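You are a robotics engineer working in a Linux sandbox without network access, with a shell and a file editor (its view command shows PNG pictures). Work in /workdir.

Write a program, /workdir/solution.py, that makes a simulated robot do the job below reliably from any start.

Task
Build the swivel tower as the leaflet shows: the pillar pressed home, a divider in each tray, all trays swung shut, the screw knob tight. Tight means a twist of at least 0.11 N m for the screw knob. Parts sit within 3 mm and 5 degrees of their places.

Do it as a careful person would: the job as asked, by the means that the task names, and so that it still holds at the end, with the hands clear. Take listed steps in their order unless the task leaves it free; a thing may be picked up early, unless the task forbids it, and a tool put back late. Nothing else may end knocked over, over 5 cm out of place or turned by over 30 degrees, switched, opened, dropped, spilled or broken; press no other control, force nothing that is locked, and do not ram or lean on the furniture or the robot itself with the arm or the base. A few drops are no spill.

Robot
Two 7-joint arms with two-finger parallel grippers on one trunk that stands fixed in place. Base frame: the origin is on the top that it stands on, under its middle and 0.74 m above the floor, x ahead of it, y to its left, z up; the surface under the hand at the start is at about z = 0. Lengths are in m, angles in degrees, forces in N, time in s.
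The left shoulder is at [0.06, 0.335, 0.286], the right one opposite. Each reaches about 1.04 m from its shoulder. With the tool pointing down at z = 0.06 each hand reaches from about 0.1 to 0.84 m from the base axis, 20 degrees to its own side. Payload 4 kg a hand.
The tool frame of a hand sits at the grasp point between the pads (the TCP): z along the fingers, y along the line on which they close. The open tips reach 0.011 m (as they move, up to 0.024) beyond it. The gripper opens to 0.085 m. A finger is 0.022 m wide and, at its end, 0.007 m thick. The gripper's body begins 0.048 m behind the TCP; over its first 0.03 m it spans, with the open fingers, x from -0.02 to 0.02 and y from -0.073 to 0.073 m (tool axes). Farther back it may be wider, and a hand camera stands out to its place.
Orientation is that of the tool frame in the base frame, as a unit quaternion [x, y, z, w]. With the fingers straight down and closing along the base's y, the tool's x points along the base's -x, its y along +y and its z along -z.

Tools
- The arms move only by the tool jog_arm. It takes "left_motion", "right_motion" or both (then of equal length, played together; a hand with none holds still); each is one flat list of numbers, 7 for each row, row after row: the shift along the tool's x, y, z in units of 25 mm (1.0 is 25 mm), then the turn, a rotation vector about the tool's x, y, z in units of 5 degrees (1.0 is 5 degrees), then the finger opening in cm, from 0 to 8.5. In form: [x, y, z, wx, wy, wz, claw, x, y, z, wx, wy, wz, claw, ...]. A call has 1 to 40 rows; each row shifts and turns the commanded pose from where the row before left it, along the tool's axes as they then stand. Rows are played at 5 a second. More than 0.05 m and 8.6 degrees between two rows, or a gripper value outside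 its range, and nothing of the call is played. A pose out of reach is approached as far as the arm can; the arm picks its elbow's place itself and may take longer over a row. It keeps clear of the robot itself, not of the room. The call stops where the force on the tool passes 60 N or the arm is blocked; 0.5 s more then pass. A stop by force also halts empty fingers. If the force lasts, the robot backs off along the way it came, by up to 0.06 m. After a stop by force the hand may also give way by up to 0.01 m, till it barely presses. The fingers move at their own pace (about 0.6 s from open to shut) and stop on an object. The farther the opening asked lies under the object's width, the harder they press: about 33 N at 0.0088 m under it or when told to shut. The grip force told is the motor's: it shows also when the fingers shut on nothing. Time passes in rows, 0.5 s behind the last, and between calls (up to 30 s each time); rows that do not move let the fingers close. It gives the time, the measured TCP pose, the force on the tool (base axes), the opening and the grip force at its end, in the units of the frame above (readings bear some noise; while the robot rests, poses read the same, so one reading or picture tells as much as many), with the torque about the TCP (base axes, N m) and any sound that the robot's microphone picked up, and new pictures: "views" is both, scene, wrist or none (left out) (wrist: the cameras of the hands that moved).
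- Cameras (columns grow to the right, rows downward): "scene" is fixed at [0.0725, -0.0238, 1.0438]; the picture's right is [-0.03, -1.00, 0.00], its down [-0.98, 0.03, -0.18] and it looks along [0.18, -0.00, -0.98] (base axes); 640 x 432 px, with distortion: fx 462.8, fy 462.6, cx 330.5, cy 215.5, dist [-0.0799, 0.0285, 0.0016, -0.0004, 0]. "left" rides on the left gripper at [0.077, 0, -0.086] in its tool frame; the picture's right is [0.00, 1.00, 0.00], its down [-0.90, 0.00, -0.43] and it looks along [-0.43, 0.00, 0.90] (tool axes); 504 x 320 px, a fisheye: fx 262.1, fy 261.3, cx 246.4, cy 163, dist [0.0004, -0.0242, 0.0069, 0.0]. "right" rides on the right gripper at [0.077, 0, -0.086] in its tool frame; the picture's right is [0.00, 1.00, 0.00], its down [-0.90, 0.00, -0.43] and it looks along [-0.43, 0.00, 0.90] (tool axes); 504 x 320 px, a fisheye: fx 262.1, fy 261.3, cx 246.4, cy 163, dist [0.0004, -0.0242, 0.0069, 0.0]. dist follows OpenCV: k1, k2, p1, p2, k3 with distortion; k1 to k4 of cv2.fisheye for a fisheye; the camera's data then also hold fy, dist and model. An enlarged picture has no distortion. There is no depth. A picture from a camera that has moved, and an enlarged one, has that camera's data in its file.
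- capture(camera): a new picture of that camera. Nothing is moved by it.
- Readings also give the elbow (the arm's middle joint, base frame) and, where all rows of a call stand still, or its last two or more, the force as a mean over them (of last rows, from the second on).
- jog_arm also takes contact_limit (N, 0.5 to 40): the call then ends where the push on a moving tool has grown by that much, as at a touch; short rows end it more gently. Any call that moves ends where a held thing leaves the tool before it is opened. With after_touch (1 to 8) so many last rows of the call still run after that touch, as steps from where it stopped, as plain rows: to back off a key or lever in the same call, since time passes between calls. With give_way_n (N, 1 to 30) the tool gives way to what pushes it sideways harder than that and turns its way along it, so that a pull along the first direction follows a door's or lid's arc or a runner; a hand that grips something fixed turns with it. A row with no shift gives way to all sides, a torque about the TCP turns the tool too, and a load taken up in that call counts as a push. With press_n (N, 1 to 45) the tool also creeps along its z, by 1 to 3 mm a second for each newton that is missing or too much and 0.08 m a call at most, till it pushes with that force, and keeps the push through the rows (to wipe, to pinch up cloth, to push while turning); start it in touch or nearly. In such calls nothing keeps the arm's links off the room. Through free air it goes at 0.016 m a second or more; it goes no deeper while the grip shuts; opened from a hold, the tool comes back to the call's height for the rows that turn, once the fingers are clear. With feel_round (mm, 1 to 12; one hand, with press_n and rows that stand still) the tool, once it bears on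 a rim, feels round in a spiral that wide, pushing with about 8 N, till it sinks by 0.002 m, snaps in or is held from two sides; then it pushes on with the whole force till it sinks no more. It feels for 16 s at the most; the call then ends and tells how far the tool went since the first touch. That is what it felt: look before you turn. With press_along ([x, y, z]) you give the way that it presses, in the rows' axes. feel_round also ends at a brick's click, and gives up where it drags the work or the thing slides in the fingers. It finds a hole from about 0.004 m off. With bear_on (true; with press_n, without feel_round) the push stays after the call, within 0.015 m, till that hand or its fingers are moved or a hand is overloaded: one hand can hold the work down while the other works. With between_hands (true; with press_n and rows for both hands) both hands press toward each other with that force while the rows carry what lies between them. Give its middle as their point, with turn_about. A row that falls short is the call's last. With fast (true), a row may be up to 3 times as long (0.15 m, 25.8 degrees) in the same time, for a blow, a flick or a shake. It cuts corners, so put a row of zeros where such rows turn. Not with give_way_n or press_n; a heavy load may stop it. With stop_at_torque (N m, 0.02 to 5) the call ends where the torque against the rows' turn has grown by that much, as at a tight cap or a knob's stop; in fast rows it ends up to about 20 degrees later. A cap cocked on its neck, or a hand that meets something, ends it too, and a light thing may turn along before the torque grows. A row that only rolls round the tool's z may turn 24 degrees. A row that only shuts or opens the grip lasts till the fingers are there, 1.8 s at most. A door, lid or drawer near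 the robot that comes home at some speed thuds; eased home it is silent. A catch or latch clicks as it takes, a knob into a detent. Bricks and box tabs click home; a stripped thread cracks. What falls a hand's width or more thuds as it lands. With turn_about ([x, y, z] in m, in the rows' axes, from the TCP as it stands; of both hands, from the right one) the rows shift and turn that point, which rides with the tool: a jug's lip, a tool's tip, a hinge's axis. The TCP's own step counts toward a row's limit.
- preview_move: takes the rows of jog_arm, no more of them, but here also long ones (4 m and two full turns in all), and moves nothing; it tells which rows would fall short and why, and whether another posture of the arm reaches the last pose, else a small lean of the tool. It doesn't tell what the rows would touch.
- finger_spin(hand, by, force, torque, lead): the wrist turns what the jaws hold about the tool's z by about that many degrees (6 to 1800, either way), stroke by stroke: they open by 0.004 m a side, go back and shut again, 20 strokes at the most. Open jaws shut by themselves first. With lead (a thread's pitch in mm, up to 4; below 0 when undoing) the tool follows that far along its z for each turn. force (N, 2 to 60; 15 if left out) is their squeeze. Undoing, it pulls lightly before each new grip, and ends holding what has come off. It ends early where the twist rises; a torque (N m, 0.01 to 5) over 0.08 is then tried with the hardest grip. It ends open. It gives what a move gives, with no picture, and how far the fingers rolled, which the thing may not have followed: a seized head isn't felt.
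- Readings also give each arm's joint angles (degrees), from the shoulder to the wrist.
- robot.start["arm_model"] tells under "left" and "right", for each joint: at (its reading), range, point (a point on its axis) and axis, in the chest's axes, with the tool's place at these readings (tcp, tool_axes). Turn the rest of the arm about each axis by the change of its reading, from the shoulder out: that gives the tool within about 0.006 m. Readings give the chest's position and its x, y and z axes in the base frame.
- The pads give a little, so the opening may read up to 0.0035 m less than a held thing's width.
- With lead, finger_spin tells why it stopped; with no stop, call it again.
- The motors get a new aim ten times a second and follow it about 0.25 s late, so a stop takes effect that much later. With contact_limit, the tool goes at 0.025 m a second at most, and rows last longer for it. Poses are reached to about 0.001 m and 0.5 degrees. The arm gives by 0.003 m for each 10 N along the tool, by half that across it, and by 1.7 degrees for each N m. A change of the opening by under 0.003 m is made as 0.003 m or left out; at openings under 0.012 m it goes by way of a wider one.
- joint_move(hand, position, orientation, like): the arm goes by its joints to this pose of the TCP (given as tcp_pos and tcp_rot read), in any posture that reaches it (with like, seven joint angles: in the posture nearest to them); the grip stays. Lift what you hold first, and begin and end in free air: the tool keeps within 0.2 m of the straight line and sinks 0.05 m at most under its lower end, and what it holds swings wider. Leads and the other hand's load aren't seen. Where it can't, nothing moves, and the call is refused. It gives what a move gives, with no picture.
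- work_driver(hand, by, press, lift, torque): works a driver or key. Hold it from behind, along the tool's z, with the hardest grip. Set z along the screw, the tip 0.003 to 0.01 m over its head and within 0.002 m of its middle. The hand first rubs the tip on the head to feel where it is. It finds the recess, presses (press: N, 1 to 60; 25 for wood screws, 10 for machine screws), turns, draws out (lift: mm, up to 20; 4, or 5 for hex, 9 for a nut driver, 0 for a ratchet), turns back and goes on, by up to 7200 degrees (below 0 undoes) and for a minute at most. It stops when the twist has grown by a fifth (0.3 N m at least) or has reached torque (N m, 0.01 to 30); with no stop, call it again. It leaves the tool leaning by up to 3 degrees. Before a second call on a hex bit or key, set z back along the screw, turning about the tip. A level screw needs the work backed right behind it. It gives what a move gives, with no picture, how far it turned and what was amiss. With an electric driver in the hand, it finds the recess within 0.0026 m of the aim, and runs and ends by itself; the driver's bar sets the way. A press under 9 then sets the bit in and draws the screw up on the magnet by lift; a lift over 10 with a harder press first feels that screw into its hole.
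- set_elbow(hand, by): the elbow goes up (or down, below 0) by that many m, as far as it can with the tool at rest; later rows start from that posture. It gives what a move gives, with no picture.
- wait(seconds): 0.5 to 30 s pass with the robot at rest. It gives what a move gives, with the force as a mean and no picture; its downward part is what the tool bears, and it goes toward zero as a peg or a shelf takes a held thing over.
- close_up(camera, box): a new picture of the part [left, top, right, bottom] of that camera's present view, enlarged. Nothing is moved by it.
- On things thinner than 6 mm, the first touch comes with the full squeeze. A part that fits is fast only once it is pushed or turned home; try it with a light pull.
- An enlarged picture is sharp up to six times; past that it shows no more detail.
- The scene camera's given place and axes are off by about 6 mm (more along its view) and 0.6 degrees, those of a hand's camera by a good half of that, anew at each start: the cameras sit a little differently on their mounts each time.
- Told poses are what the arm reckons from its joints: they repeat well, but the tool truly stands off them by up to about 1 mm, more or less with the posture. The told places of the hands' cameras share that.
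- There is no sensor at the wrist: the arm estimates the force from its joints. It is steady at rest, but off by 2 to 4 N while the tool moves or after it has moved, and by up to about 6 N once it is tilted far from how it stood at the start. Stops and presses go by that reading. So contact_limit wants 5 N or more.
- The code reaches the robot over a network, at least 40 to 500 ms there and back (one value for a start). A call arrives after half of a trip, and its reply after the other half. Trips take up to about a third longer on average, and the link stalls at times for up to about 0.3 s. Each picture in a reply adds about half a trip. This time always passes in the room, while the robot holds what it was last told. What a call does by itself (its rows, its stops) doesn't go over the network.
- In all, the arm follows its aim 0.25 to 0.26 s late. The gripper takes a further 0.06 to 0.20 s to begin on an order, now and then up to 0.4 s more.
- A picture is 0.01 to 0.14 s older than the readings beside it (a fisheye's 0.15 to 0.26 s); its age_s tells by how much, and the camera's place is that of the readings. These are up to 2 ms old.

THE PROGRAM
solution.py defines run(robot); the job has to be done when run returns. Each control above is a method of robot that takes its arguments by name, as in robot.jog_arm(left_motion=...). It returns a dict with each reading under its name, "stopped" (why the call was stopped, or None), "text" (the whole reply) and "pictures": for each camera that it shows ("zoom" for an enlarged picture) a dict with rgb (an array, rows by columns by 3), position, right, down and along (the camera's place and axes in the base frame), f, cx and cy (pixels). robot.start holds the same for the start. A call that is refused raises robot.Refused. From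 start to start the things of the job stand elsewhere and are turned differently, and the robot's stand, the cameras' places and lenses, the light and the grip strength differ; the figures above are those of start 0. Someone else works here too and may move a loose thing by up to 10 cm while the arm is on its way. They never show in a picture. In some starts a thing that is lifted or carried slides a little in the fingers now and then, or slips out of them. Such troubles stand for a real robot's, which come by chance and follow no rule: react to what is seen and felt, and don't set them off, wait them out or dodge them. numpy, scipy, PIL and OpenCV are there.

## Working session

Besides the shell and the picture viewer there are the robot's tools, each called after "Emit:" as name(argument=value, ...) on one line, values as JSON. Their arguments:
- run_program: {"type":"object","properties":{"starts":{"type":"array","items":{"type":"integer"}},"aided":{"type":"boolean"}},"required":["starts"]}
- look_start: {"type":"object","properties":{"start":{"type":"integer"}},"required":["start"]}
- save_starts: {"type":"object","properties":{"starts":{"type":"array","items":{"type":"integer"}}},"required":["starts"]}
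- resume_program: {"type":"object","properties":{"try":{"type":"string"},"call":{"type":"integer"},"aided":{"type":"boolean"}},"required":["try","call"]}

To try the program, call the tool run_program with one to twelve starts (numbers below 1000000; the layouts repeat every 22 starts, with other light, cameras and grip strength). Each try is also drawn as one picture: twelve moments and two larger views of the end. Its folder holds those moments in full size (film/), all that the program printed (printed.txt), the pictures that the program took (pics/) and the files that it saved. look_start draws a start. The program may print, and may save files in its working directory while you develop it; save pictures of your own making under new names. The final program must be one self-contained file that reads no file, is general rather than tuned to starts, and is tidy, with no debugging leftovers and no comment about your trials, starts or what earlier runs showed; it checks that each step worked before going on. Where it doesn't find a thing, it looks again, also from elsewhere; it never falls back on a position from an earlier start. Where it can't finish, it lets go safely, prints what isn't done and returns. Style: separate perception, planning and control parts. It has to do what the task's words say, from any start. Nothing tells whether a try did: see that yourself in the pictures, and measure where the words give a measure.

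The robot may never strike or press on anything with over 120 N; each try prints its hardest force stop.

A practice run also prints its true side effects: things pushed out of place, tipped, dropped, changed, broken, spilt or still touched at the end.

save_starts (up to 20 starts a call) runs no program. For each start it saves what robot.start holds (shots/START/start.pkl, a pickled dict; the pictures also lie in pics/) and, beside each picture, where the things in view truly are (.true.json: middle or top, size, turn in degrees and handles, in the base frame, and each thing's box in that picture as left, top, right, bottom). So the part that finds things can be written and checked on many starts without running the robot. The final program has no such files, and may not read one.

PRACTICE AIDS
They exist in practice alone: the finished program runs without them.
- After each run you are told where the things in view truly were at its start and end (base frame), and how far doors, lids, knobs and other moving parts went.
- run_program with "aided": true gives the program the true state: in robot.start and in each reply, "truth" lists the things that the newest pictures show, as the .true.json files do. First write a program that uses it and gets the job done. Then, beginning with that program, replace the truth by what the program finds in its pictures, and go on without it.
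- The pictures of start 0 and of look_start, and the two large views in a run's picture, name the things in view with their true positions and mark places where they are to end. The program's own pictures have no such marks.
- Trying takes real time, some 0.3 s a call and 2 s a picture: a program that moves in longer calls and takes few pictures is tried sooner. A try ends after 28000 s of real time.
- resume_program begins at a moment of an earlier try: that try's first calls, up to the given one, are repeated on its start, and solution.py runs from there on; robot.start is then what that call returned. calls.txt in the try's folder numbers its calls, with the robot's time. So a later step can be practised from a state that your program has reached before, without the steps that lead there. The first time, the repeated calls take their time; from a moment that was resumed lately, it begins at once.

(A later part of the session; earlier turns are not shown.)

Emit:
run_program(starts=[56,58,59,61,66,67,68,69,70,71,72,73])

```text
start 56: the program ran to its end; ended at 710 s after 397 calls; force stops 0; side effects: none; picture: runs/031_start56/film.png
truly, at the start (base frame, m): tower foot middle [0.229, -0.074, 0.076], turned 15.0 degrees; blue round tray middle [0.055, -0.162, 0.012], turned 12.0 degrees; white divider middle [0.48, -0.233, 0.018], turned 0.0 degrees; green round tray middle [0.279, 0.23, 0.012], turned 180.0 degrees; white divider middle [0.48, -0.259, 0.018], turned 0.0 degrees; yellow round tray middle [0.352, -0.293, 0.012], turned -167.0 degrees; white divider middle [0.48, -0.285, 0.018], turned 0.0 degrees; orange round tray middle [0.196, 0.106, 0.012], turned -102.0 degrees; white divider middle [0.48, -0.311, 0.018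], turned 0.0 degrees; red round tray middle [0.356, 0.097, 0.012], turned -96.0 degrees; white divider middle [0.48, -0.337, 0.018], turned 0.0 degrees; tower lid middle [0.462, -0.038, 0.012], turned 19.0 degrees; white pillar middle [0.475, -0.13, 0.068], turned -90.0 degrees; screw knob middle [0.399, -0.17, 0.011], turned -168.0 degrees; jute twine reel middle [0.395, 0.215, 0.022], turned -90.0 degrees; leaflet middle [0.642, -0.084, 0.133], turned -90.0 degrees
truly, at the end (base frame, m): tower foot middle [0.223, -0.073, 0.076], turned 6.0 degrees; blue round tray middle [0.23, -0.075, 0.027], turned 6.0 degrees; green round tray middle [0.23, -0.075, 0.051], turned 6.0 degrees; yellow round tray middle [0.23, -0.075, 0.075], turned 6.0 degrees; orange round tray middle [0.23, -0.075, 0.099], turned 7.0 degrees; red round tray middle [0.23, -0.075, 0.123], turned 7.0 degrees; tower lid middle [0.22, -0.071, 0.148], turned 5.0 degrees; white pillar middle [0.181, -0.086, 0.08], turned -129.0 degrees; screw knob middle [0.225, -0.03, 0.154], turned -177.0 degrees; sloping panel middle [0.355, -0.471, 0.043], turned -90.0 degrees; sloping panel middle [0.355, -0.437, 0.043], turned -90.0 degrees; sloping panel middle [0.355, -0.505, 0.043], turned -90.0 degrees; sloping panel middle [0.355, -0.539, 0.043], turned -90.0 degrees; yellow pot lid middle [0.49, -0.448, 0.013], turned -90.0 degrees; orange pot lid middle [0.49, -0.528, 0.013], turned -90.0 degrees; black thread reel middle [0.225, -0.39, 0.017], turned -90.0 degrees
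lid: the fingers closed to 0.0 mm
lid: it met something above its place
stroke 248 456 F 12 sunk 0.8 tower 0.2 False
stroke 248 703 F 12 sunk 1.0 tower 0.2 False
stroke 247 948 F 12 sunk 1.5 tower -1.9 False
stroke 247 1195 F 12 sunk 1.3 tower 2.1 False
stroke 247 1441 F 12 sunk 0.7 tower -0.9 False
stroke 248 1688 F 12 sunk 0.9 tower 0.6 False
stroke 248 1934 F 12 sunk 0.8 tower 1.1 False
stroke 176 1964 F 12 sunk 1.1 tower -0.0 True
stroke 146 2109 F 12 sunk 0.6 tower -0.2 False
stroke 14 2123 F 12 sunk 0.1 tower 0.1 False
stroke 14 2137 F 12 sunk 0.0 tower -0.1 False
stroke 14 2152 F 12 sunk 0.1 tower -0.1 False
stroke 14 2166 F 12 sunk 0.1 tower 0.1 False
stroke 14 2180 F 12 sunk 0.0 tower 0.1 False
stroke 14 2194 F 12 sunk 0.3 tower -0.0 False
stroke 14 2207 F 12 sunk 0.7 tower -3.2 False
stroke 14 2220 F 12 sunk 1.3 tower -6.0 False
The tower is built.

start 58: the program ran to its end; ended at 773 s after 439 calls; force stops 0; side effects: none; picture: runs/031_start58/film.png
truly, at the start (base frame, m): tower foot middle [0.198, -0.053, 0.076], turned 101.0 degrees; blue round tray middle [0.229, -0.276, 0.012], turned 172.0 degrees; white divider middle [0.48, -0.233, 0.018], turned 0.0 degrees; green round tray middle [0.116, 0.155, 0.012], turned 19.0 degrees; white divider middle [0.48, -0.259, 0.018], turned 0.0 degrees; yellow round tray middle [0.375, -0.271, 0.012], turned -160.0 degrees; white divider middle [0.48, -0.285, 0.018], turned 0.0 degrees; orange round tray middle [0.268, 0.113, 0.012], turned -74.0 degrees; white divider middle [0.48, -0.311, 0.018], turned 0.0 degrees; red round tray middle [0.44, 0.113, 0.012], turned -77.0 degrees; white divider middle [0.48, -0.337, 0.018], turned 0.0 degrees; tower lid middle [0.423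, -0.037, 0.012], turned 157.0 degrees; white pillar middle [0.475, -0.13, 0.068], turned -90.0 degrees; screw knob middle [0.29, -0.39, 0.011], turned -71.0 degrees; jute twine reel middle [0.395, 0.215, 0.022], turned -90.0 degrees; sloping panel middle [0.355, -0.437, 0.043], turned -90.0 degrees
truly, at the end (base frame, m): tower foot middle [0.195, -0.061, 0.076], turned 93.0 degrees; blue round tray middle [0.197, -0.055, 0.027], turned 94.0 degrees; green round tray middle [0.198, -0.055, 0.051], turned 93.0 degrees; yellow round tray middle [0.198, -0.055, 0.075], turned 93.0 degrees; orange round tray middle [0.198, -0.055, 0.099], turned 93.0 degrees; red round tray middle [0.198, -0.055, 0.123], turned 93.0 degrees; tower lid middle [0.193, -0.064, 0.148], turned 93.0 degrees; white pillar middle [0.207, -0.104, 0.08], turned -117.0 degrees; screw knob middle [0.152, -0.058, 0.154], turned -27.0 degrees; black thread reel middle [0.225, -0.39, 0.017], turned -90.0 degrees; jute twine reel middle [0.395, 0.215, 0.022], turned -90.0 degrees
divider of the blue tray: it met something above its place
divider of the blue tray: its place is out of reach with this grip
yellow tray: its sleeve caught on the rod
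yellow tray: its sleeve caught on the rod
stroke 248 447 F 12 sunk 1.4 tower 0.3 False
stroke 248 696 F 12 sunk 1.7 tower 0.0 False
stroke 248 945 F 12 sunk 0.9 tower 0.0 False
stroke 248 1193 F 12 sunk 1.0 tower -0.3 False
stroke 248 1442 F 12 sunk 0.9 tower -0.2 False
stroke 248 1688 F 12 sunk 1.3 tower -0.0 False
stroke 248 1936 F 12 sunk 1.6 tower -0.1 False
stroke 174 2110 F 12 sunk 0.8 tower 0.0 False
stroke 14 2124 F 12 sunk 0.0 tower -0.0 False
stroke 14 2138 F 12 sunk -0.1 tower -0.1 False
stroke 14 2152 F 12 sunk 0.1 tower -0.1 False
stroke 14 2166 F 12 sunk 0.1 tower 0.2 False
stroke 14 2180 F 12 sunk 0.8 tower -0.3 False
stroke 14 2194 F 12 sunk 0.9 tower -0.0 False
stroke 14 2208 F 12 sunk 0.6 tower -10.0 False
The tower is built.

start 59: the program ran to its end; ended at 712 s after 393 calls; force stops 0; side effects: none; picture: runs/031_start59/film.png
truly, at the start (base frame, m): tower foot middle [0.253, 0.245, 0.076], turned -92.0 degrees; blue round tray middle [0.132, 0.076, 0.012], turned 171.0 degrees; white divider middle [0.48, 0.067, 0.018], turned 0.0 degrees; green round tray middle [0.215, 0.539, 0.012], turned 83.0 degrees; white divider middle [0.48, 0.041, 0.018], turned 0.0 degrees; yellow round tray middle [0.335, 0.062, 0.012], turned -7.0 degrees; white divider middle [0.48, 0.015, 0.018], turned 0.0 degrees; orange round tray middle [0.197, 0.4, 0.012], turned -12.0 degrees; white divider middle [0.48, -0.011, 0.018], turned 0.0 degrees; red round tray middle [0.414, 0.395, 0.012], turned -82.0 degrees; white divider middle [0.48, -0.037, 0.018], turned 0.0 degrees; tower lid middle [0.388, 0.276, 0.012], turned -90.0 degrees; white pillar middle [0.475, 0.17, 0.068], turned -90.0 degrees; screw knob middle [0.147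, 0.188, 0.011], turned 57.0 degrees; jute twine reel middle [0.395, 0.515, 0.022], turned -90.0 degrees; sloping panel middle [0.355, -0.137, 0.043], turned -90.0 degrees
truly, at the end (base frame, m): tower foot middle [0.262, 0.246, 0.076], turned -104.0 degrees; blue round tray middle [0.259, 0.241, 0.027], turned -103.0 degrees; green round tray middle [0.257, 0.239, 0.051], turned -101.0 degrees; yellow round tray middle [0.258, 0.241, 0.075], turned -104.0 degrees; orange round tray middle [0.258, 0.241, 0.099], turned -104.0 degrees; white divider middle [0.252, 0.243, 0.1], turned 76.0 degrees; red round tray middle [0.258, 0.241, 0.123], turned -104.0 degrees; tower lid middle [0.265, 0.248, 0.148], turned -103.0 degrees; white pillar middle [0.263, 0.29, 0.08], turned -74.0 degrees; screw knob middle [0.302, 0.23, 0.154], turned -150.0 degrees; jute twine reel middle [0.395, 0.515, 0.022], turned -90.0 degrees; leaflet middle [0.638, 0.207, 0.133], turned -88.0 degrees; black thread reel middle [0.225, -0.09, 0.017], turned -90.0 degrees; big cardboard bundle middle [0.465, 0.77, 0.018], turned -90.0 degrees; sloping panel middle [0.355, -0.137, 0.043], turned -90.0 degrees
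divider of the red tray: the right arm fell short: stopped in row 4 (right hand): the held thing left the tool; the commanded pose is now the measured one
knob: it did not go onto its thread
stroke 240 448 F 12 sunk 1.1 tower 0.5 False
stroke 239 687 F 12 sunk 1.6 tower -0.1 False
stroke 240 928 F 12 sunk 1.0 tower -0.3 False
stroke 240 1167 F 12 sunk 0.9 tower -0.0 False
stroke 240 1407 F 12 sunk 0.7 tower -0.1 False
stroke 240 1647 F 12 sunk 0.6 tower 0.2 False
stroke 240 1888 F 12 sunk 0.9 tower -0.2 False
stroke 222 2111 F 12 sunk 0.8 tower -0.3 False
stroke 14 2124 F 12 sunk 0.0 tower 0.0 False
stroke 14 2138 F 12 sunk 0.1 tower -0.1 False
stroke 14 2152 F 12 sunk 0.1 tower -0.2 False
stroke 14 2166 F 12 sunk 0.1 tower 0.2 False
stroke 14 2180 F 12 sunk 0.0 tower -6.7 False
The tower is built.

start 61: the program ran to its end; ended at 738 s after 385 calls; force stops 0; side effects: none; picture: runs/031_start61/film.png
truly, at the start (base frame, m): tower foot middle [0.299, 0.261, 0.076], turned -90.0 degrees; blue round tray middle [0.243, -0.004, 0.012], turned -88.0 degrees; white divider middle [0.48, 0.067, 0.018], turned 0.0 degrees; green round tray middle [0.283, 0.525, 0.012], turned -78.0 degrees; white divider middle [0.48, 0.041, 0.018], turned 0.0 degrees; yellow round tray middle [0.198, 0.117, 0.012], turned -169.0 degrees; white divider middle [0.48, 0.015, 0.018], turned 0.0 degrees; orange round tray middle [0.268, 0.411, 0.012], turned -89.0 degrees; white divider middle [0.48, -0.011, 0.018], turned 0.0 degrees; red round tray middle [0.444, 0.397, 0.012], turned -88.0 degrees; white divider middle [0.48, -0.037, 0.018], turned 0.0 degrees; tower lid middle [0.439, 0.28, 0.012], turned -86.0 degrees; white pillar middle [0.475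, 0.17, 0.068], turned -90.0 degrees; screw knob middle [0.341, 0.162, 0.011], turned -6.0 degrees; jute twine reel middle [0.395, 0.515, 0.022], turned -90.0 degrees; big cardboard bundle middle [0.465, 0.77, 0.018], turned -90.0 degrees
truly, at the end (base frame, m): tower foot middle [0.302, 0.262, 0.076], turned -91.0 degrees; blue round tray middle [0.3, 0.256, 0.027], turned -91.0 degrees; green round tray middle [0.3, 0.256, 0.051], turned -91.0 degrees; yellow round tray middle [0.299, 0.256, 0.075], turned -91.0 degrees; orange round tray middle [0.299, 0.256, 0.099], turned -91.0 degrees; red round tray middle [0.299, 0.256, 0.123], turned -91.0 degrees; white divider middle [0.293, 0.257, 0.124], turned 88.0 degrees; tower lid middle [0.304, 0.264, 0.148], turned -91.0 degrees; white pillar middle [0.294, 0.305, 0.08], turned -77.0 degrees; screw knob middle [0.345, 0.255, 0.154], turned 157.0 degrees; jute twine reel middle [0.395, 0.515, 0.022], turned -90.0 degrees; leaflet middle [0.639, 0.21, 0.133], turned -90.0 degrees; big cardboard bundle middle [0.465, 0.77, 0.018], turned -90.0 degrees; black thread reel middle [0.225, -0.09, 0.017], turned -90.0 degrees
green tray: the fingers met something on their way
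stroke 248 440 F 10 sunk 1.8 tower 0.5 False
stroke 248 688 F 10 sunk 2.6 tower 0.1 False
stroke 248 936 F 10 sunk 2.5 tower 0.0 False
stroke 248 1184 F 10 sunk 3.2 tower 0.0 False
stroke 248 1432 F 10 sunk 1.3 tower -0.1 False
stroke 248 1680 F 9 sunk 2.5 tower 0.1 False
stroke 248 1929 F 10 sunk 1.4 tower -0.0 False
stroke 181 2111 F 9 sunk 3.9 tower -0.6 False
stroke 14 2124 F 9 sunk 0.2 tower -0.1 False
stroke 14 2139 F 9 sunk 0.2 tower 0.1 False
stroke 14 2152 F 9 sunk 0.0 tower -0.1 False
stroke 14 2166 F 9 sunk 0.1 tower 0.2 False
stroke 14 2180 F 9 sunk 0.1 tower 0.1 False
stroke 14 2195 F 9 sunk 0.0 tower 0.1 False
stroke 14 2208 F 9 sunk 0.3 tower -0.1 False
stroke 14 2222 F 9 sunk 0.3 tower -0.7 False
stroke 14 2237 F 9 sunk 3.3 tower -1.1 False
stroke 14 2251 F 9 sunk 3.4 tower -0.1 False
The tower is built.

start 66: the program ran to its end; ended at 634 s after 365 calls; force stops 0; side effects: none; picture: runs/031_start66/film.png
truly, at the start (base frame, m): tower foot middle [0.259, -0.058, 0.076], turned 17.0 degrees; blue round tray middle [0.276, -0.271, 0.012], turned -22.0 degrees; white divider middle [0.48, -0.233, 0.018], turned 0.0 degrees; green round tray middle [0.207, 0.213, 0.012], turned -80.0 degrees; white divider middle [0.48, -0.259, 0.018], turned 0.0 degrees; yellow round tray middle [0.396, -0.148, 0.012], turned -1.0 degrees; white divider middle [0.48, -0.285, 0.018], turned 0.0 degrees; orange round tray middle [0.266, 0.096, 0.012], turned -78.0 degrees; white divider middle [0.48, -0.311, 0.018], turned 0.0 degrees; red round tray middle [0.449, 0.125, 0.012], turned 102.0 degrees; white divider middle [0.48, -0.337, 0.018], turned 0.0 degrees; tower lid middle [0.419, -0.006, 0.012], turned -77.0 degrees;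 white pillar middle [0.475, -0.13, 0.068], turned -90.0 degrees; screw knob middle [0.379, -0.297, 0.011], turned 85.0 degrees; jute twine reel middle [0.395, 0.215, 0.022], turned -90.0 degrees; leaflet middle [0.639, -0.09, 0.133], turned -90.0 degrees
truly, at the end (base frame, m): tower foot middle [0.257, -0.059, 0.076], turned 19.0 degrees; blue round tray middle [0.263, -0.059, 0.027], turned 18.0 degrees; green round tray middle [0.263, -0.059, 0.051], turned 18.0 degrees; yellow round tray middle [0.263, -0.06, 0.075], turned 18.0 degrees; orange round tray middle [0.263, -0.06, 0.099], turned 18.0 degrees; red round tray middle [0.264, -0.059, 0.123], turned 19.0 degrees; tower lid middle [0.253, -0.058, 0.148], turned 19.0 degrees; white pillar middle [0.219, -0.081, 0.08], turned -57.0 degrees; screw knob middle [0.249, -0.016, 0.154], turned -61.0 degrees; sloping panel middle [0.355, -0.539, 0.043], turned -90.0 degrees; sloping panel middle [0.355, -0.505, 0.043], turned -90.0 degrees; sloping panel middle [0.355, -0.471, 0.043], turned -90.0 degrees; sloping panel middle [0.355, -0.437, 0.043], turned -90.0 degrees; low slotted panel middle [0.436, -0.7, 0.023], turned -90.0 degrees; medium slotted panel middle [0.47, -0.7, 0.03], turned -90.0 degrees; grooved base middle [0.3, -0.7, 0.008], turned -90.0 degrees
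stroke 248 447 F 10 sunk 3.0 tower -0.0 False
stroke 248 694 F 10 sunk 1.8 tower -0.5 False
stroke 248 941 F 10 sunk 2.1 tower 1.5 False
stroke 247 1187 F 10 sunk 1.7 tower -2.1 False
stroke 248 1434 F 10 sunk 2.0 tower 2.7 False
stroke 248 1683 F 10 sunk 1.6 tower -0.6 False
stroke 248 1931 F 9 sunk 1.6 tower -0.5 False
stroke 179 2110 F 10 sunk 2.5 tower 0.4 False
stroke 14 2124 F 10 sunk 0.1 tower 0.2 False
stroke 14 2139 F 10 sunk 0.1 tower -0.2 False
stroke 14 2152 F 10 sunk 0.1 tower 0.4 False
stroke 14 2167 F 10 sunk 0.1 tower 0.1 False
stroke 12 2178 F 10 sunk 0.1 tower -0.1 False
stroke 14 2192 F 10 sunk 1.7 tower -0.0 False
stroke 14 2205 F 9 sunk 2.0 tower -0.1 False
The tower is built.

start 67: the program ran to its end; ended at 776 s after 403 calls; force stops 0; side effects: none; picture: runs/031_start67/film.png
truly, at the start (base frame, m): tower foot middle [0.169, -0.089, 0.076], turned -13.0 degrees; blue round tray middle [0.208, -0.273, 0.012], turned -140.0 degrees; white divider middle [0.48, -0.233, 0.018], turned 0.0 degrees; green round tray middle [0.285, 0.225, 0.012], turned -158.0 degrees; white divider middle [0.48, -0.259, 0.018], turned 0.0 degrees; yellow round tray middle [0.35, -0.309, 0.012], turned -165.0 degrees; white divider middle [0.48, -0.285, 0.018], turned 0.0 degrees; orange round tray middle [0.17, 0.063, 0.012], turned -81.0 degrees; white divider middle [0.48, -0.311, 0.018], turned 0.0 degrees; red round tray middle [0.447, 0.108, 0.012], turned -108.0 degrees; white divider middle [0.48, -0.337, 0.018], turned 0.0 degrees; tower lid middle [0.463, -0.041, 0.012], turned -92.0 degrees; white pillar middle [0.475, -0.13, 0.068], turned -90.0 degrees; screw knob middle [0.371, -0.14, 0.011], turned 10.0 degrees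; leaflet middle [0.636, -0.09, 0.133], turned -88.0 degrees; sloping panel middle [0.355, -0.437, 0.043], turned -90.0 degrees
truly, at the end (base frame, m): tower foot middle [0.159, -0.081, 0.076], turned -30.0 degrees; blue round tray middle [0.163, -0.086, 0.027], turned -31.0 degrees; green round tray middle [0.163, -0.087, 0.051], turned -30.0 degrees; yellow round tray middle [0.163, -0.087, 0.075], turned -30.0 degrees; orange round tray middle [0.163, -0.087, 0.099], turned -30.0 degrees; red round tray middle [0.163, -0.087, 0.123], turned -30.0 degrees; tower lid middle [0.158, -0.078, 0.148], turned -30.0 degrees; white pillar middle [0.117, -0.067, 0.08], turned -60.0 degrees; screw knob middle [0.186, -0.047, 0.154], turned 10.0 degrees; sloping panel middle [0.355, -0.471, 0.043], turned -90.0 degrees; sloping panel middle [0.355, -0.437, 0.043], turned -90.0 degrees; sloping panel middle [0.355, -0.505, 0.043], turned -90.0 degrees; sloping panel middle [0.355, -0.539, 0.043], turned -90.0 degrees; yellow pot lid middle [0.49, -0.448, 0.013], turned -90.0 degrees; orange pot lid middle [0.49, -0.528, 0.013], turned -90.0 degrees; black thread reel middle [0.225, -0.39, 0.017], turned -90.0 degrees
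lid: it met something above its place
stroke 247 446 F 9 sunk 0.8 tower 0.5 False
stroke 247 693 F 9 sunk 1.3 tower 0.1 False
stroke 247 937 F 9 sunk 2.2 tower 0.0 False
stroke 247 1183 F 9 sunk 1.8 tower 0.1 False
stroke 248 1432 F 9 sunk 2.2 tower 0.1 False
stroke 248 1680 F 9 sunk 2.2 tower -1.0 False
stroke 247 1925 F 9 sunk 2.0 tower 0.6 False
stroke 185 2109 F 9 sunk 1.3 tower 0.0 False
stroke 14 2123 F 9 sunk 0.1 tower -0.0 False
stroke 14 2138 F 9 sunk 0.0 tower 0.0 False
stroke 14 2152 F 9 sunk 0.0 tower 0.1 False
stroke 14 2166 F 9 sunk 0.1 tower 0.1 False
stroke 14 2180 F 9 sunk 0.1 tower -0.1 False
stroke 14 2193 F 9 sunk 0.4 tower -0.4 False
stroke 14 2206 F 9 sunk 0.9 tower -1.6 False
stroke 14 2220 F 9 sunk 1.4 tower -2.7 False
stroke 14 2234 F 9 sunk 1.8 tower -0.1 False
stroke 14 2248 F 9 sunk 1.5 tower -3.0 False
stroke 14 2262 F 9 sunk 0.6 tower -10.3 False
The tower is built.

start 68: the program ran to its end; ended at 631 s after 369 calls; force stops 0; side effects: none; picture: runs/031_start68/film.png
truly, at the start (base frame, m): tower foot middle [0.193, 0.019, 0.076], turned 37.0 degrees; blue round tray middle [0.206, -0.16, 0.012], turned -154.0 degrees; white divider middle [0.48, -0.133, 0.018], turned 0.0 degrees; green round tray middle [0.249, 0.329, 0.012], turned 61.0 degrees; white divider middle [0.48, -0.159, 0.018], turned 0.0 degrees; yellow round tray middle [0.335, -0.187, 0.012], turned -165.0 degrees; white divider middle [0.48, -0.185, 0.018], turned 0.0 degrees; orange round tray middle [0.245, 0.193, 0.012], turned -69.0 degrees; white divider middle [0.48, -0.211, 0.018], turned 0.0 degrees; red round tray middle [0.39, 0.219, 0.012], turned 88.0 degrees; white divider middle [0.48, -0.237, 0.018], turned 0.0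 degrees; tower lid middle [0.435, 0.101, 0.012], turned -87.0 degrees; white pillar middle [0.475, -0.03, 0.068], turned -90.0 degrees; screw knob middle [0.332, 0.011, 0.011], turned -168.0 degrees; jute twine reel middle [0.395, 0.315, 0.022], turned -90.0 degrees; leaflet middle [0.645, 0.029, 0.133], turned -90.0 degrees
truly, at the end (base frame, m): tower foot middle [0.179, 0.019, 0.076], turned 20.0 degrees; blue round tray middle [0.186, 0.018, 0.027], turned 20.0 degrees; green round tray middle [0.186, 0.018, 0.051], turned 20.0 degrees; yellow round tray middle [0.186, 0.018, 0.075], turned 20.0 degrees; orange round tray middle [0.186, 0.018, 0.099], turned 20.0 degrees; white divider middle [0.188, 0.011, 0.1], turned 20.0 degrees; red round tray middle [0.186, 0.018, 0.123], turned 20.0 degrees; white divider middle [0.187, 0.011, 0.124], turned 20.0 degrees; tower lid middle [0.176, 0.019, 0.148], turned 20.0 degrees; white pillar middle [0.142, -0.004, 0.08], turned -70.0 degrees; screw knob middle [0.171, 0.061, 0.154], turned -164.0 degrees; big cardboard bundle middle [0.465, 0.57, 0.018], turned -90.0 degrees; jute twine reel middle [0.395, 0.315, 0.022], turned -90.0 degrees; black thread reel middle [0.225, -0.29, 0.017], turned -90.0 degrees
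stroke 248 455 F 8 sunk 1.2 tower -3.4 False
stroke 248 702 F 8 sunk 2.2 tower -1.4 False
stroke 248 951 F 8 sunk 2.2 tower -0.1 False
stroke 248 1200 F 8 sunk 1.8 tower -0.0 False
stroke 248 1449 F 8 sunk 2.2 tower 0.3 False
stroke 248 1696 F 8 sunk 2.2 tower 0.2 False
stroke 248 1944 F 8 sunk 2.2 tower -0.0 False
stroke 166 2110 F 8 sunk 2.2 tower 0.5 False
stroke 14 2124 F 8 sunk 0.1 tower 0.3 False
stroke 14 2138 F 8 sunk 0.1 tower -0.1 False
stroke 14 2152 F 8 sunk 0.0 tower -0.3 False
stroke 14 2166 F 8 sunk 0.1 tower -0.1 False
stroke 14 2180 F 8 sunk 0.0 tower -0.2 False
stroke 12 2193 F 8 sunk 0.1 tower -0.2 False
stroke 14 2207 F 8 sunk 0.8 tower 0.7 False
stroke 14 2220 F 8 sunk 0.2 tower -0.0 False
stroke 14 2234 F 8 sunk 0.5 tower -3.3 False
stroke 14 2248 F 8 sunk 0.4 tower -11.6 False
The tower is built.

start 69: the program ran to its end; ended at 650 s after 385 calls; force stops 0; side effects: none; picture: runs/031_start69/film.png
truly, at the start (base frame, m): tower foot middle [0.262, -0.054, 0.076], turned 74.0 degrees; blue round tray middle [0.186, -0.24, 0.012], turned 156.0 degrees; white divider middle [0.48, -0.233, 0.018], turned 0.0 degrees; green round tray middle [0.261, 0.223, 0.012], turned -100.0 degrees; white divider middle [0.48, -0.259, 0.018], turned 0.0 degrees; yellow round tray middle [0.35, -0.295, 0.012], turned 79.0 degrees; white divider middle [0.48, -0.285, 0.018], turned 0.0 degrees; orange round tray middle [0.248, 0.105, 0.012], turned -84.0 degrees; white divider middle [0.48, -0.311, 0.018], turned 0.0 degrees; red round tray middle [0.462, 0.104, 0.012], turned -92.0 degrees; white divider middle [0.48, -0.337, 0.018], turned 0.0 degrees; tower lid middle [0.414, -0.014, 0.012], turned -87.0 degrees; white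 pillar middle [0.475, -0.13, 0.068], turned -90.0 degrees; screw knob middle [0.574, -0.347, 0.011], turned -66.0 degrees; leaflet middle [0.644, -0.088, 0.133], turned -90.0 degrees; jute twine reel middle [0.395, 0.215, 0.022], turned -90.0 degrees
truly, at the end (base frame, m): tower foot middle [0.258, -0.055, 0.076], turned 70.0 degrees; blue round tray middle [0.263, -0.05, 0.027], turned 71.0 degrees; green round tray middle [0.263, -0.051, 0.051], turned 71.0 degrees; yellow round tray middle [0.263, -0.051, 0.075], turned 71.0 degrees; orange round tray middle [0.263, -0.051, 0.099], turned 71.0 degrees; red round tray middle [0.263, -0.051, 0.123], turned 71.0 degrees; white divider middle [0.269, -0.055, 0.124], turned 70.0 degrees; tower lid middle [0.255, -0.058, 0.148], turned 70.0 degrees; white pillar middle [0.252, -0.099, 0.08], turned -110.0 degrees; screw knob middle [0.22, -0.035, 0.154], turned 153.0 degrees; jute twine reel middle [0.395, 0.215, 0.022], turned -90.0 degrees; big cardboard bundle middle [0.465, 0.47, 0.018], turned -90.0 degrees; black thread reel middle [0.225, -0.39, 0.017], turned -90.0 degrees; leaflet middle [0.644, -0.088, 0.133], turned -90.0 degrees
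stroke 248 448 F 12 sunk 1.1 tower -0.2 False
stroke 248 694 F 12 sunk 1.8 tower 0.5 False
stroke 248 943 F 12 sunk 2.4 tower -0.2 False
stroke 248 1189 F 12 sunk 2.2 tower 0.4 False
stroke 248 1438 F 12 sunk 2.3 tower -2.3 False
stroke 248 1687 F 12 sunk 2.3 tower 0.4 False
stroke 247 1935 F 12 sunk 2.4 tower -1.2 False
stroke 175 2110 F 12 sunk 2.0 tower 0.6 False
stroke 14 2123 F 12 sunk 0.1 tower 0.2 False
stroke 14 2137 F 12 sunk 0.0 tower -0.4 False
stroke 14 2151 F 12 sunk 0.1 tower 0.2 False
stroke 14 2165 F 12 sunk 0.3 tower 0.2 False
stroke 14 2179 F 12 sunk 0.1 tower -0.0 False
stroke 14 2192 F 12 sunk 0.2 tower 1.7 False
stroke 14 2206 F 12 sunk 0.2 tower -0.2 False
stroke 14 2220 F 12 sunk 0.4 tower 0.1 False
stroke 14 2234 F 12 sunk 1.6 tower -2.5 False
stroke 14 2248 F 12 sunk 2.2 tower -0.9 False
The tower is built.

start 70: the program ran to its end; ended at 752 s after 396 calls; force stops 0; side effects: none; picture: runs/031_start70/film.png
truly, at the start (base frame, m): tower foot middle [0.206, -0.118, 0.076], turned -79.0 degrees; blue round tray middle [0.029, -0.191, 0.012], turned 8.0 degrees; white divider middle [0.43, -0.283, 0.018], turned 0.0 degrees; green round tray middle [0.053, 0.129, 0.012], turned -84.0 degrees; white divider middle [0.43, -0.309, 0.018], turned 0.0 degrees; yellow round tray middle [0.232, -0.299, 0.012], turned -139.0 degrees; white divider middle [0.43, -0.335, 0.018], turned 0.0 degrees; orange round tray middle [0.206, 0.03, 0.012], turned 106.0 degrees; white divider middle [0.43, -0.361, 0.018], turned 0.0 degrees; red round tray middle [0.376, 0.076, 0.012], turned -90.0 degrees; white divider middle [0.43, -0.387, 0.018], turned 0.0 degrees; tower lid middle [0.403, -0.076, 0.012], turned 103.0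 degrees; white pillar middle [0.425, -0.18, 0.068], turned -90.0 degrees; screw knob middle [0.36, -0.246, 0.011], turned 98.0 degrees; yellow pot lid middle [0.44, -0.498, 0.013], turned -90.0 degrees; orange pot lid middle [0.44, -0.578, 0.013], turned -90.0 degrees
truly, at the end (base frame, m): tower foot middle [0.212, -0.116, 0.076], turned -86.0 degrees; blue round tray middle [0.21, -0.122, 0.027], turned -86.0 degrees; green round tray middle [0.21, -0.122, 0.051], turned -86.0 degrees; yellow round tray middle [0.21, -0.122, 0.075], turned -86.0 degrees; orange round tray middle [0.21, -0.122, 0.099], turned -86.0 degrees; red round tray middle [0.21, -0.122, 0.123], turned -86.0 degrees; tower lid middle [0.214, -0.112, 0.148], turned -87.0 degrees; white pillar middle [0.2, -0.073, 0.08], turned -117.0 degrees; screw knob middle [0.255, -0.119, 0.154], turned -154.0 degrees; leaflet middle [0.589, -0.14, 0.133], turned -90.0 degrees; jute twine reel middle [0.345, 0.165, 0.022], turned -90.0 degrees; black thread reel middle [0.175, -0.44, 0.017], turned -90.0 degrees; grooved base middle [0.25, -0.75, 0.008], turned -90.0 degrees; sloping panel middle [0.305, -0.487, 0.043], turned -90.0 degrees
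divider of the green tray: it met something above its place
stroke 248 448 F 12 sunk 1.2 tower -1.1 False
stroke 248 696 F 12 sunk 1.7 tower -0.0 False
stroke 248 944 F 12 sunk 2.2 tower 0.3 False
stroke 248 963 F 12 sunk 0.9 tower 1.0 True
stroke 248 1210 F 12 sunk 1.7 tower -1.9 False
stroke 248 1458 F 12 sunk 1.1 tower -4.6 False
stroke 248 1705 F 12 sunk 2.0 tower 0.1 False
stroke 248 1951 F 12 sunk 1.7 tower -0.5 False
stroke 159 2111 F 12 sunk 1.4 tower 0.4 False
stroke 14 2125 F 12 sunk 0.1 tower -0.2 False
stroke 14 2139 F 12 sunk 0.1 tower -0.1 False
stroke 14 2152 F 12 sunk 0.0 tower -0.1 False
stroke 14 2167 F 12 sunk 0.1 tower 0.1 False
stroke 14 2180 F 12 sunk 0.2 tower -0.3 False
stroke 14 2194 F 12 sunk 0.1 tower 0.1 False
stroke 14 2207 F 12 sunk 0.7 tower 1.5 True
stroke 14 2221 F 12 sunk 1.6 tower -1.6 True
The tower is built.

start 71: the program ran to its end; ended at 674 s after 392 calls; force stops 0; side effects: none; picture: runs/031_start71/film.png
truly, at the start (base frame, m): tower foot middle [0.298, 0.027, 0.076], turned -98.0 degrees; blue round tray middle [0.175, -0.141, 0.012], turned -101.0 degrees; white divider middle [0.48, -0.133, 0.018], turned 0.0 degrees; green round tray middle [0.215, 0.33, 0.012], turned -7.0 degrees; white divider middle [0.48, -0.159, 0.018], turned 0.0 degrees; yellow round tray middle [0.333, -0.188, 0.012], turned -142.0 degrees; white divider middle [0.48, -0.185, 0.018], turned 0.0 degrees; orange round tray middle [0.229, 0.173, 0.012], turned -83.0 degrees; white divider middle [0.48, -0.211, 0.018], turned 0.0 degrees; red round tray middle [0.414, 0.194, 0.012], turned -96.0 degrees; white divider middle [0.48, -0.237, 0.018], turned 0.0 degrees; tower lid middle [0.457, 0.068, 0.012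], turned -100.0 degrees; white pillar middle [0.475, -0.03, 0.068], turned -90.0 degrees; screw knob middle [0.161, 0.057, 0.011], turned -24.0 degrees; jute twine reel middle [0.395, 0.315, 0.022], turned -90.0 degrees; leaflet middle [0.639, 0.01, 0.133], turned -90.0 degrees
truly, at the end (base frame, m): tower foot middle [0.303, 0.034, 0.076], turned -106.0 degrees; blue round tray middle [0.3, 0.029, 0.027], turned -106.0 degrees; green round tray middle [0.3, 0.029, 0.051], turned -106.0 degrees; yellow round tray middle [0.299, 0.029, 0.075], turned -105.0 degrees; orange round tray middle [0.299, 0.029, 0.099], turned -105.0 degrees; white divider middle [0.293, 0.031, 0.1], turned 74.0 degrees; red round tray middle [0.299, 0.029, 0.123], turned -106.0 degrees; tower lid middle [0.307, 0.036, 0.148], turned -105.0 degrees; white pillar middle [0.307, 0.078, 0.08], turned -106.0 degrees; screw knob middle [0.343, 0.017, 0.154], turned -10.0 degrees; jute twine reel middle [0.395, 0.315, 0.022], turned -90.0 degrees; leaflet middle [0.639, 0.01, 0.133], turned -90.0 degrees; big cardboard bundle middle [0.465, 0.57, 0.018], turned -90.0 degrees; black thread reel middle [0.225, -0.29, 0.017], turned -90.0 degrees; sloping panel middle [0.355, -0.337, 0.043], turned -90.0 degrees; sloping panel middle [0.355, -0.371, 0.043], turned -90.0 degrees
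divider of the orange tray: the right arm fell short: stopped in row 9 (right hand): the held thing left the tool; the commanded pose is now the measured one
stroke 248 448 F 10 sunk 1.4 tower -0.1 False
stroke 248 695 F 10 sunk 2.2 tower -0.2 False
stroke 248 944 F 10 sunk 2.5 tower -0.2 False
stroke 248 1193 F 10 sunk 2.8 tower 0.2 False
stroke 248 1442 F 10 sunk 2.8 tower -0.2 False
stroke 248 1690 F 10 sunk 2.9 tower 0.1 False
stroke 248 1938 F 10 sunk 2.2 tower 0.1 False
stroke 172 1954 F 10 sunk 0.0 tower 0.2 True
stroke 156 2110 F 10 sunk 0.5 tower -0.7 False
stroke 14 2123 F 10 sunk 0.1 tower 0.1 False
stroke 14 2137 F 10 sunk 0.1 tower -0.0 False
stroke 14 2151 F 10 sunk 0.1 tower -0.1 False
stroke 14 2165 F 10 sunk 0.0 tower 0.2 False
stroke 14 2179 F 10 sunk 0.3 tower 0.1 False
stroke 14 2193 F 10 sunk 0.1 tower -0.5 False
stroke 14 2207 F 10 sunk 0.0 tower 0.3 False
stroke 14 2221 F 10 sunk 0.2 tower -9.2 False
The tower is built.

start 72: the program ran to its end; ended at 714 s after 417 calls; force stops 0; side effects: none; picture: runs/031_start72/film.png
truly, at the start (base frame, m): tower foot middle [0.31, 0.252, 0.076], turned -92.0 degrees; blue round tray middle [0.184, 0.1, 0.012], turned 32.0 degrees; white divider middle [0.48, 0.067, 0.018], turned 0.0 degrees; green round tray middle [0.299, 0.47, 0.012], turned 180.0 degrees; white divider middle [0.48, 0.041, 0.018], turned 0.0 degrees; yellow round tray middle [0.344, 0.101, 0.012], turned -146.0 degrees; white divider middle [0.48, 0.015, 0.018], turned 0.0 degrees; orange round tray middle [0.157, 0.424, 0.012], turned -177.0 degrees; white divider middle [0.48, -0.011, 0.018], turned 0.0 degrees; red round tray middle [0.418, 0.405, 0.012], turned 98.0 degrees; white divider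 middle [0.48, -0.037, 0.018], turned 0.0 degrees; tower lid middle [0.446, 0.281, 0.012], turned -90.0 degrees; white pillar middle [0.475, 0.17, 0.068], turned -90.0 degrees; screw knob middle [0.182, 0.308, 0.011], turned -176.0 degrees; sloping panel middle [0.355, -0.137, 0.043], turned -90.0 degrees; jute twine reel middle [0.395, 0.515, 0.022], turned -90.0 degrees
truly, at the end (base frame, m): tower foot middle [0.313, 0.252, 0.076], turned -94.0 degrees; blue round tray middle [0.311, 0.246, 0.027], turned -95.0 degrees; green round tray middle [0.311, 0.246, 0.051], turned -95.0 degrees; yellow round tray middle [0.31, 0.246, 0.075], turned -94.0 degrees; orange round tray middle [0.31, 0.246, 0.099], turned -94.0 degrees; red round tray middle [0.31, 0.246, 0.123], turned -94.0 degrees; tower lid middle [0.315, 0.254, 0.148], turned -94.0 degrees; white pillar middle [0.307, 0.296, 0.08], turned -79.0 degrees; screw knob middle [0.356, 0.243, 0.154], turned -19.0 degrees; tall slotted panel middle [0.504, -0.4, 0.037], turned -90.0 degrees; medium slotted panel middle [0.47, -0.4, 0.03], turned -90.0 degrees; low slotted panel middle [0.436, -0.4, 0.023], turned -90.0 degrees; sloping panel middle [0.355, -0.239, 0.043], turned -90.0 degrees; leaflet middle [0.639, -0.4, 0.133], turned -90.0 degrees; sloping panel middle [0.355, -0.205, 0.043], turned -90.0 degrees; orange pot lid middle [0.49, -0.228, 0.013], turned -90.0 degrees
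lid: it met something above its place
stroke 247 446 F 12 sunk 2.4 tower -0.2 False
stroke 248 694 F 12 sunk 2.7 tower -0.3 False
stroke 248 942 F 12 sunk 1.6 tower -0.2 False
stroke 248 1190 F 12 sunk 2.2 tower -0.0 False
stroke 248 1439 F 12 sunk 2.5 tower 0.1 False
stroke 248 1687 F 12 sunk 2.8 tower -0.3 False
stroke 248 1935 F 12 sunk 2.2 tower 0.4 False
stroke 175 2111 F 12 sunk 2.2 tower -0.2 False
stroke 14 2125 F 12 sunk 0.1 tower -0.2 False
stroke 14 2140 F 12 sunk -0.1 tower 0.1 False
stroke 14 2153 F 12 sunk 0.1 tower 0.5 False
stroke 14 2167 F 12 sunk -0.1 tower 0.1 False
stroke 14 2180 F 12 sunk 0.0 tower -0.1 False
stroke 14 2193 F 12 sunk 0.5 tower -0.0 False
stroke 14 2207 F 12 sunk 0.8 tower -0.8 False
stroke 14 2221 F 12 sunk 2.3 tower -0.0 False
stroke 14 2235 F 12 sunk 2.2 tower -0.1 False
The tower is built.

start 73: the program ran to its end; ended at 627 s after 371 calls; force stops 0; side effects: none; picture: runs/031_start73/film.png
truly, at the start (base frame, m): tower foot middle [0.24, -0.056, 0.076], turned 93.0 degrees; blue round tray middle [0.255, -0.21, 0.012], turned -177.0 degrees; white divider middle [0.48, -0.233, 0.018], turned 0.0 degrees; green round tray middle [0.168, 0.214, 0.012], turned 66.0 degrees; white divider middle [0.48, -0.259, 0.018], turned 0.0 degrees; yellow round tray middle [0.372, -0.171, 0.012], turned 4.0 degrees; white divider middle [0.48, -0.285, 0.018], turned 0.0 degrees; orange round tray middle [0.188, 0.081, 0.012], turned 70.0 degrees; white divider middle [0.48, -0.311, 0.018], turned 0.0 degrees; red round tray middle [0.432, 0.133, 0.012], turned -86.0 degrees; white divider middle [0.48, -0.337, 0.018], turned 0.0 degrees; tower lid middle [0.392, 0.0, 0.012], turned -110.0 degrees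; white pillar middle [0.475, -0.13, 0.068], turned -90.0 degrees; screw knob middle [0.361, -0.277, 0.011], turned -109.0 degrees; leaflet middle [0.639, -0.09, 0.133], turned -90.0 degrees; jute twine reel middle [0.395, 0.215, 0.022], turned -90.0 degrees
truly, at the end (base frame, m): tower foot middle [0.237, -0.056, 0.076], turned 93.0 degrees; blue round tray middle [0.24, -0.05, 0.027], turned 93.0 degrees; green round tray middle [0.24, -0.05, 0.051], turned 93.0 degrees; yellow round tray middle [0.24, -0.05, 0.075], turned 93.0 degrees; orange round tray middle [0.24, -0.05, 0.099], turned 93.0 degrees; red round tray middle [0.24, -0.05, 0.123], turned 93.0 degrees; tower lid middle [0.235, -0.059, 0.148], turned 93.0 degrees; white pillar middle [0.249, -0.099, 0.08], turned -102.0 degrees; screw knob middle [0.194, -0.053, 0.154], turned 75.0 degrees; jute twine reel middle [0.395, 0.215, 0.022], turned -90.0 degrees; black thread reel middle [0.225, -0.39, 0.017], turned -90.0 degrees; red pot lid middle [0.22, -0.5, 0.013], turned -90.0 degrees; grooved base middle [0.3, -0.7, 0.008], turned -90.0 degrees
stroke 247 447 F 12 sunk 1.4 tower -0.8 False
stroke 248 693 F 12 sunk 0.8 tower -0.0 False
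stroke 248 941 F 12 sunk 1.2 tower 0.2 False
stroke 248 1189 F 12 sunk 1.4 tower 0.0 False
stroke 248 1437 F 12 sunk 1.2 tower -0.3 False
stroke 248 1684 F 12 sunk 1.5 tower -0.4 False
stroke 247 1930 F 12 sunk 1.8 tower 0.3 False
stroke 180 2111 F 12 sunk 0.8 tower -0.1 False
stroke 14 2125 F 12 sunk 0.2 tower -0.0 False
stroke 14 2139 F 12 sunk 0.0 tower 0.1 False
stroke 14 2153 F 12 sunk 0.8 tower -0.1 False
stroke 14 2167 F 12 sunk 0.1 tower 0.0 False
stroke 14 2180 F 12 sunk 1.6 tower -0.3 False
stroke 14 2184 F 12 sunk 1.0 tower 3.2 True
The tower is built.
```

```bash
cd /workdir; ls; ls dev; wc -l src/*; tail -5 /tmp/fuzz1.txt; grep -c . /tmp/fuzz1.txt; ps aux | grep fuzz | head
```

```text
build.sh
dev
pics
runs
shots
solution.py
src
start0
al.py
cal003.pkl
cases.py
core.py
d1.py
d2.py
d3.py
d4.py
d5.py
data
dcases.py
dv.py
e1.py
ed.py
exp_collect.py
exp_drop.py
exp_knob.py
exp_pix.py
exp_rescue.py
fuzz.py
gr.py
heap.py
hv.py
kin.py
kn.py
layouts.py
lf.py
lf2.py
lg.py
lib0.py
lib1.py
m0.png
m12.png
m18.png
m6.png
mksurvey.py
mock.py
mock2.py
mockall.sh
mont.py
o1.txt
o2.txt
pa.py
r1.py
r10.py
r2.py
r3.py
r4.py
r5.py
r6.py
r7.py
r8.py
r9.py
rec.py
rect.py
replay.py
resume.sh
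rs.py
rs1.py
rs2.py
rs3.py
rs4.py
rs5.py
rs6.py
show.py
snap.py
snap_015_start0_274.pkl
snap_024_start41_55.pkl
sp.py
src_base1
src_base2
src_base3
src_base4
src_before_rescue
src_before_rewire
src_before_strays
src_strays_wired
st.py
st2.py
st3.py
st4.py
st5.py
st6.py
st7.py
surv.py
sv.py
sv2.py
t1.py
t10.py
t11.py
t12.py
t13.py
t14.py
t15.py
t16.py
t17.py
t18.py
t19.py
t2.py
t20.py
t21.py
t22.py
t23.py
t24.py
t25.py
t26.py
t27.py
t28.py
t29.py
t3.py
t30.py
t31.py
t32.py
t33.py
t4.py
t5.py
t6.py
t7.py
t8.py
t9.py
tr.py
util.py
v.png
v1.png
why.py
why2.py
    27 src/00_head.py
   157 src/10_geometry.py
   287 src/20_shapes.py
   894 src/30_perception.py
   760 src/40_planning.py
   169 src/50_control.py
   691 src/60_job.py
  2985 total
1058 18 piR0 ~ blL4 dL2 ~ grR2 dL2 yeL0 ~ dL2 orR0 dR1 reR0 dR0 liL0 knR1 MOVEkn[43.0, -33.0] knR1 | T353 c11 sw73 e3 g77
1059 19 piL0 ~ blR0 dR2 grL3 dR2 yeR0 dR2 orR2 ~ dR1 reL0 MOVEre[51.0, 51.0] reL0 ~ dR0 liL0 knL0 | T327 c9 sw80 e1 g64
1060 0 piR0 MOVEfo[18.0, -3.0] blL1 dL1 grR1 dL1 yeL0 dL1 ~ orR0 dR1 reL0 dR0 liR0 knR1> knL0 | T379 c27 sw79 e2 g57
1061 1 piR0 blL2 ~ dL1 grR1 dL1 yeL0 dL1 ~ orR0 dR1 reR0 dR0 liR0 MOVEli[43.0, 4.0] liR0 knL0 | T398 c15 sw119 e6 g82
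1062 2 piR0 ~ blL1 dL1 grR1 dL1 yeL0 dL1 orR0 dR1 ~ reL0 dR0 liR0 knR0 MOVEkn[31.0, -7.0] knL0 | T373 c12 sw76 e4 g92
63
agent    12441  0.0  0.0   4320  2684 ?        S    17:30   0:00 grep fuzz
```

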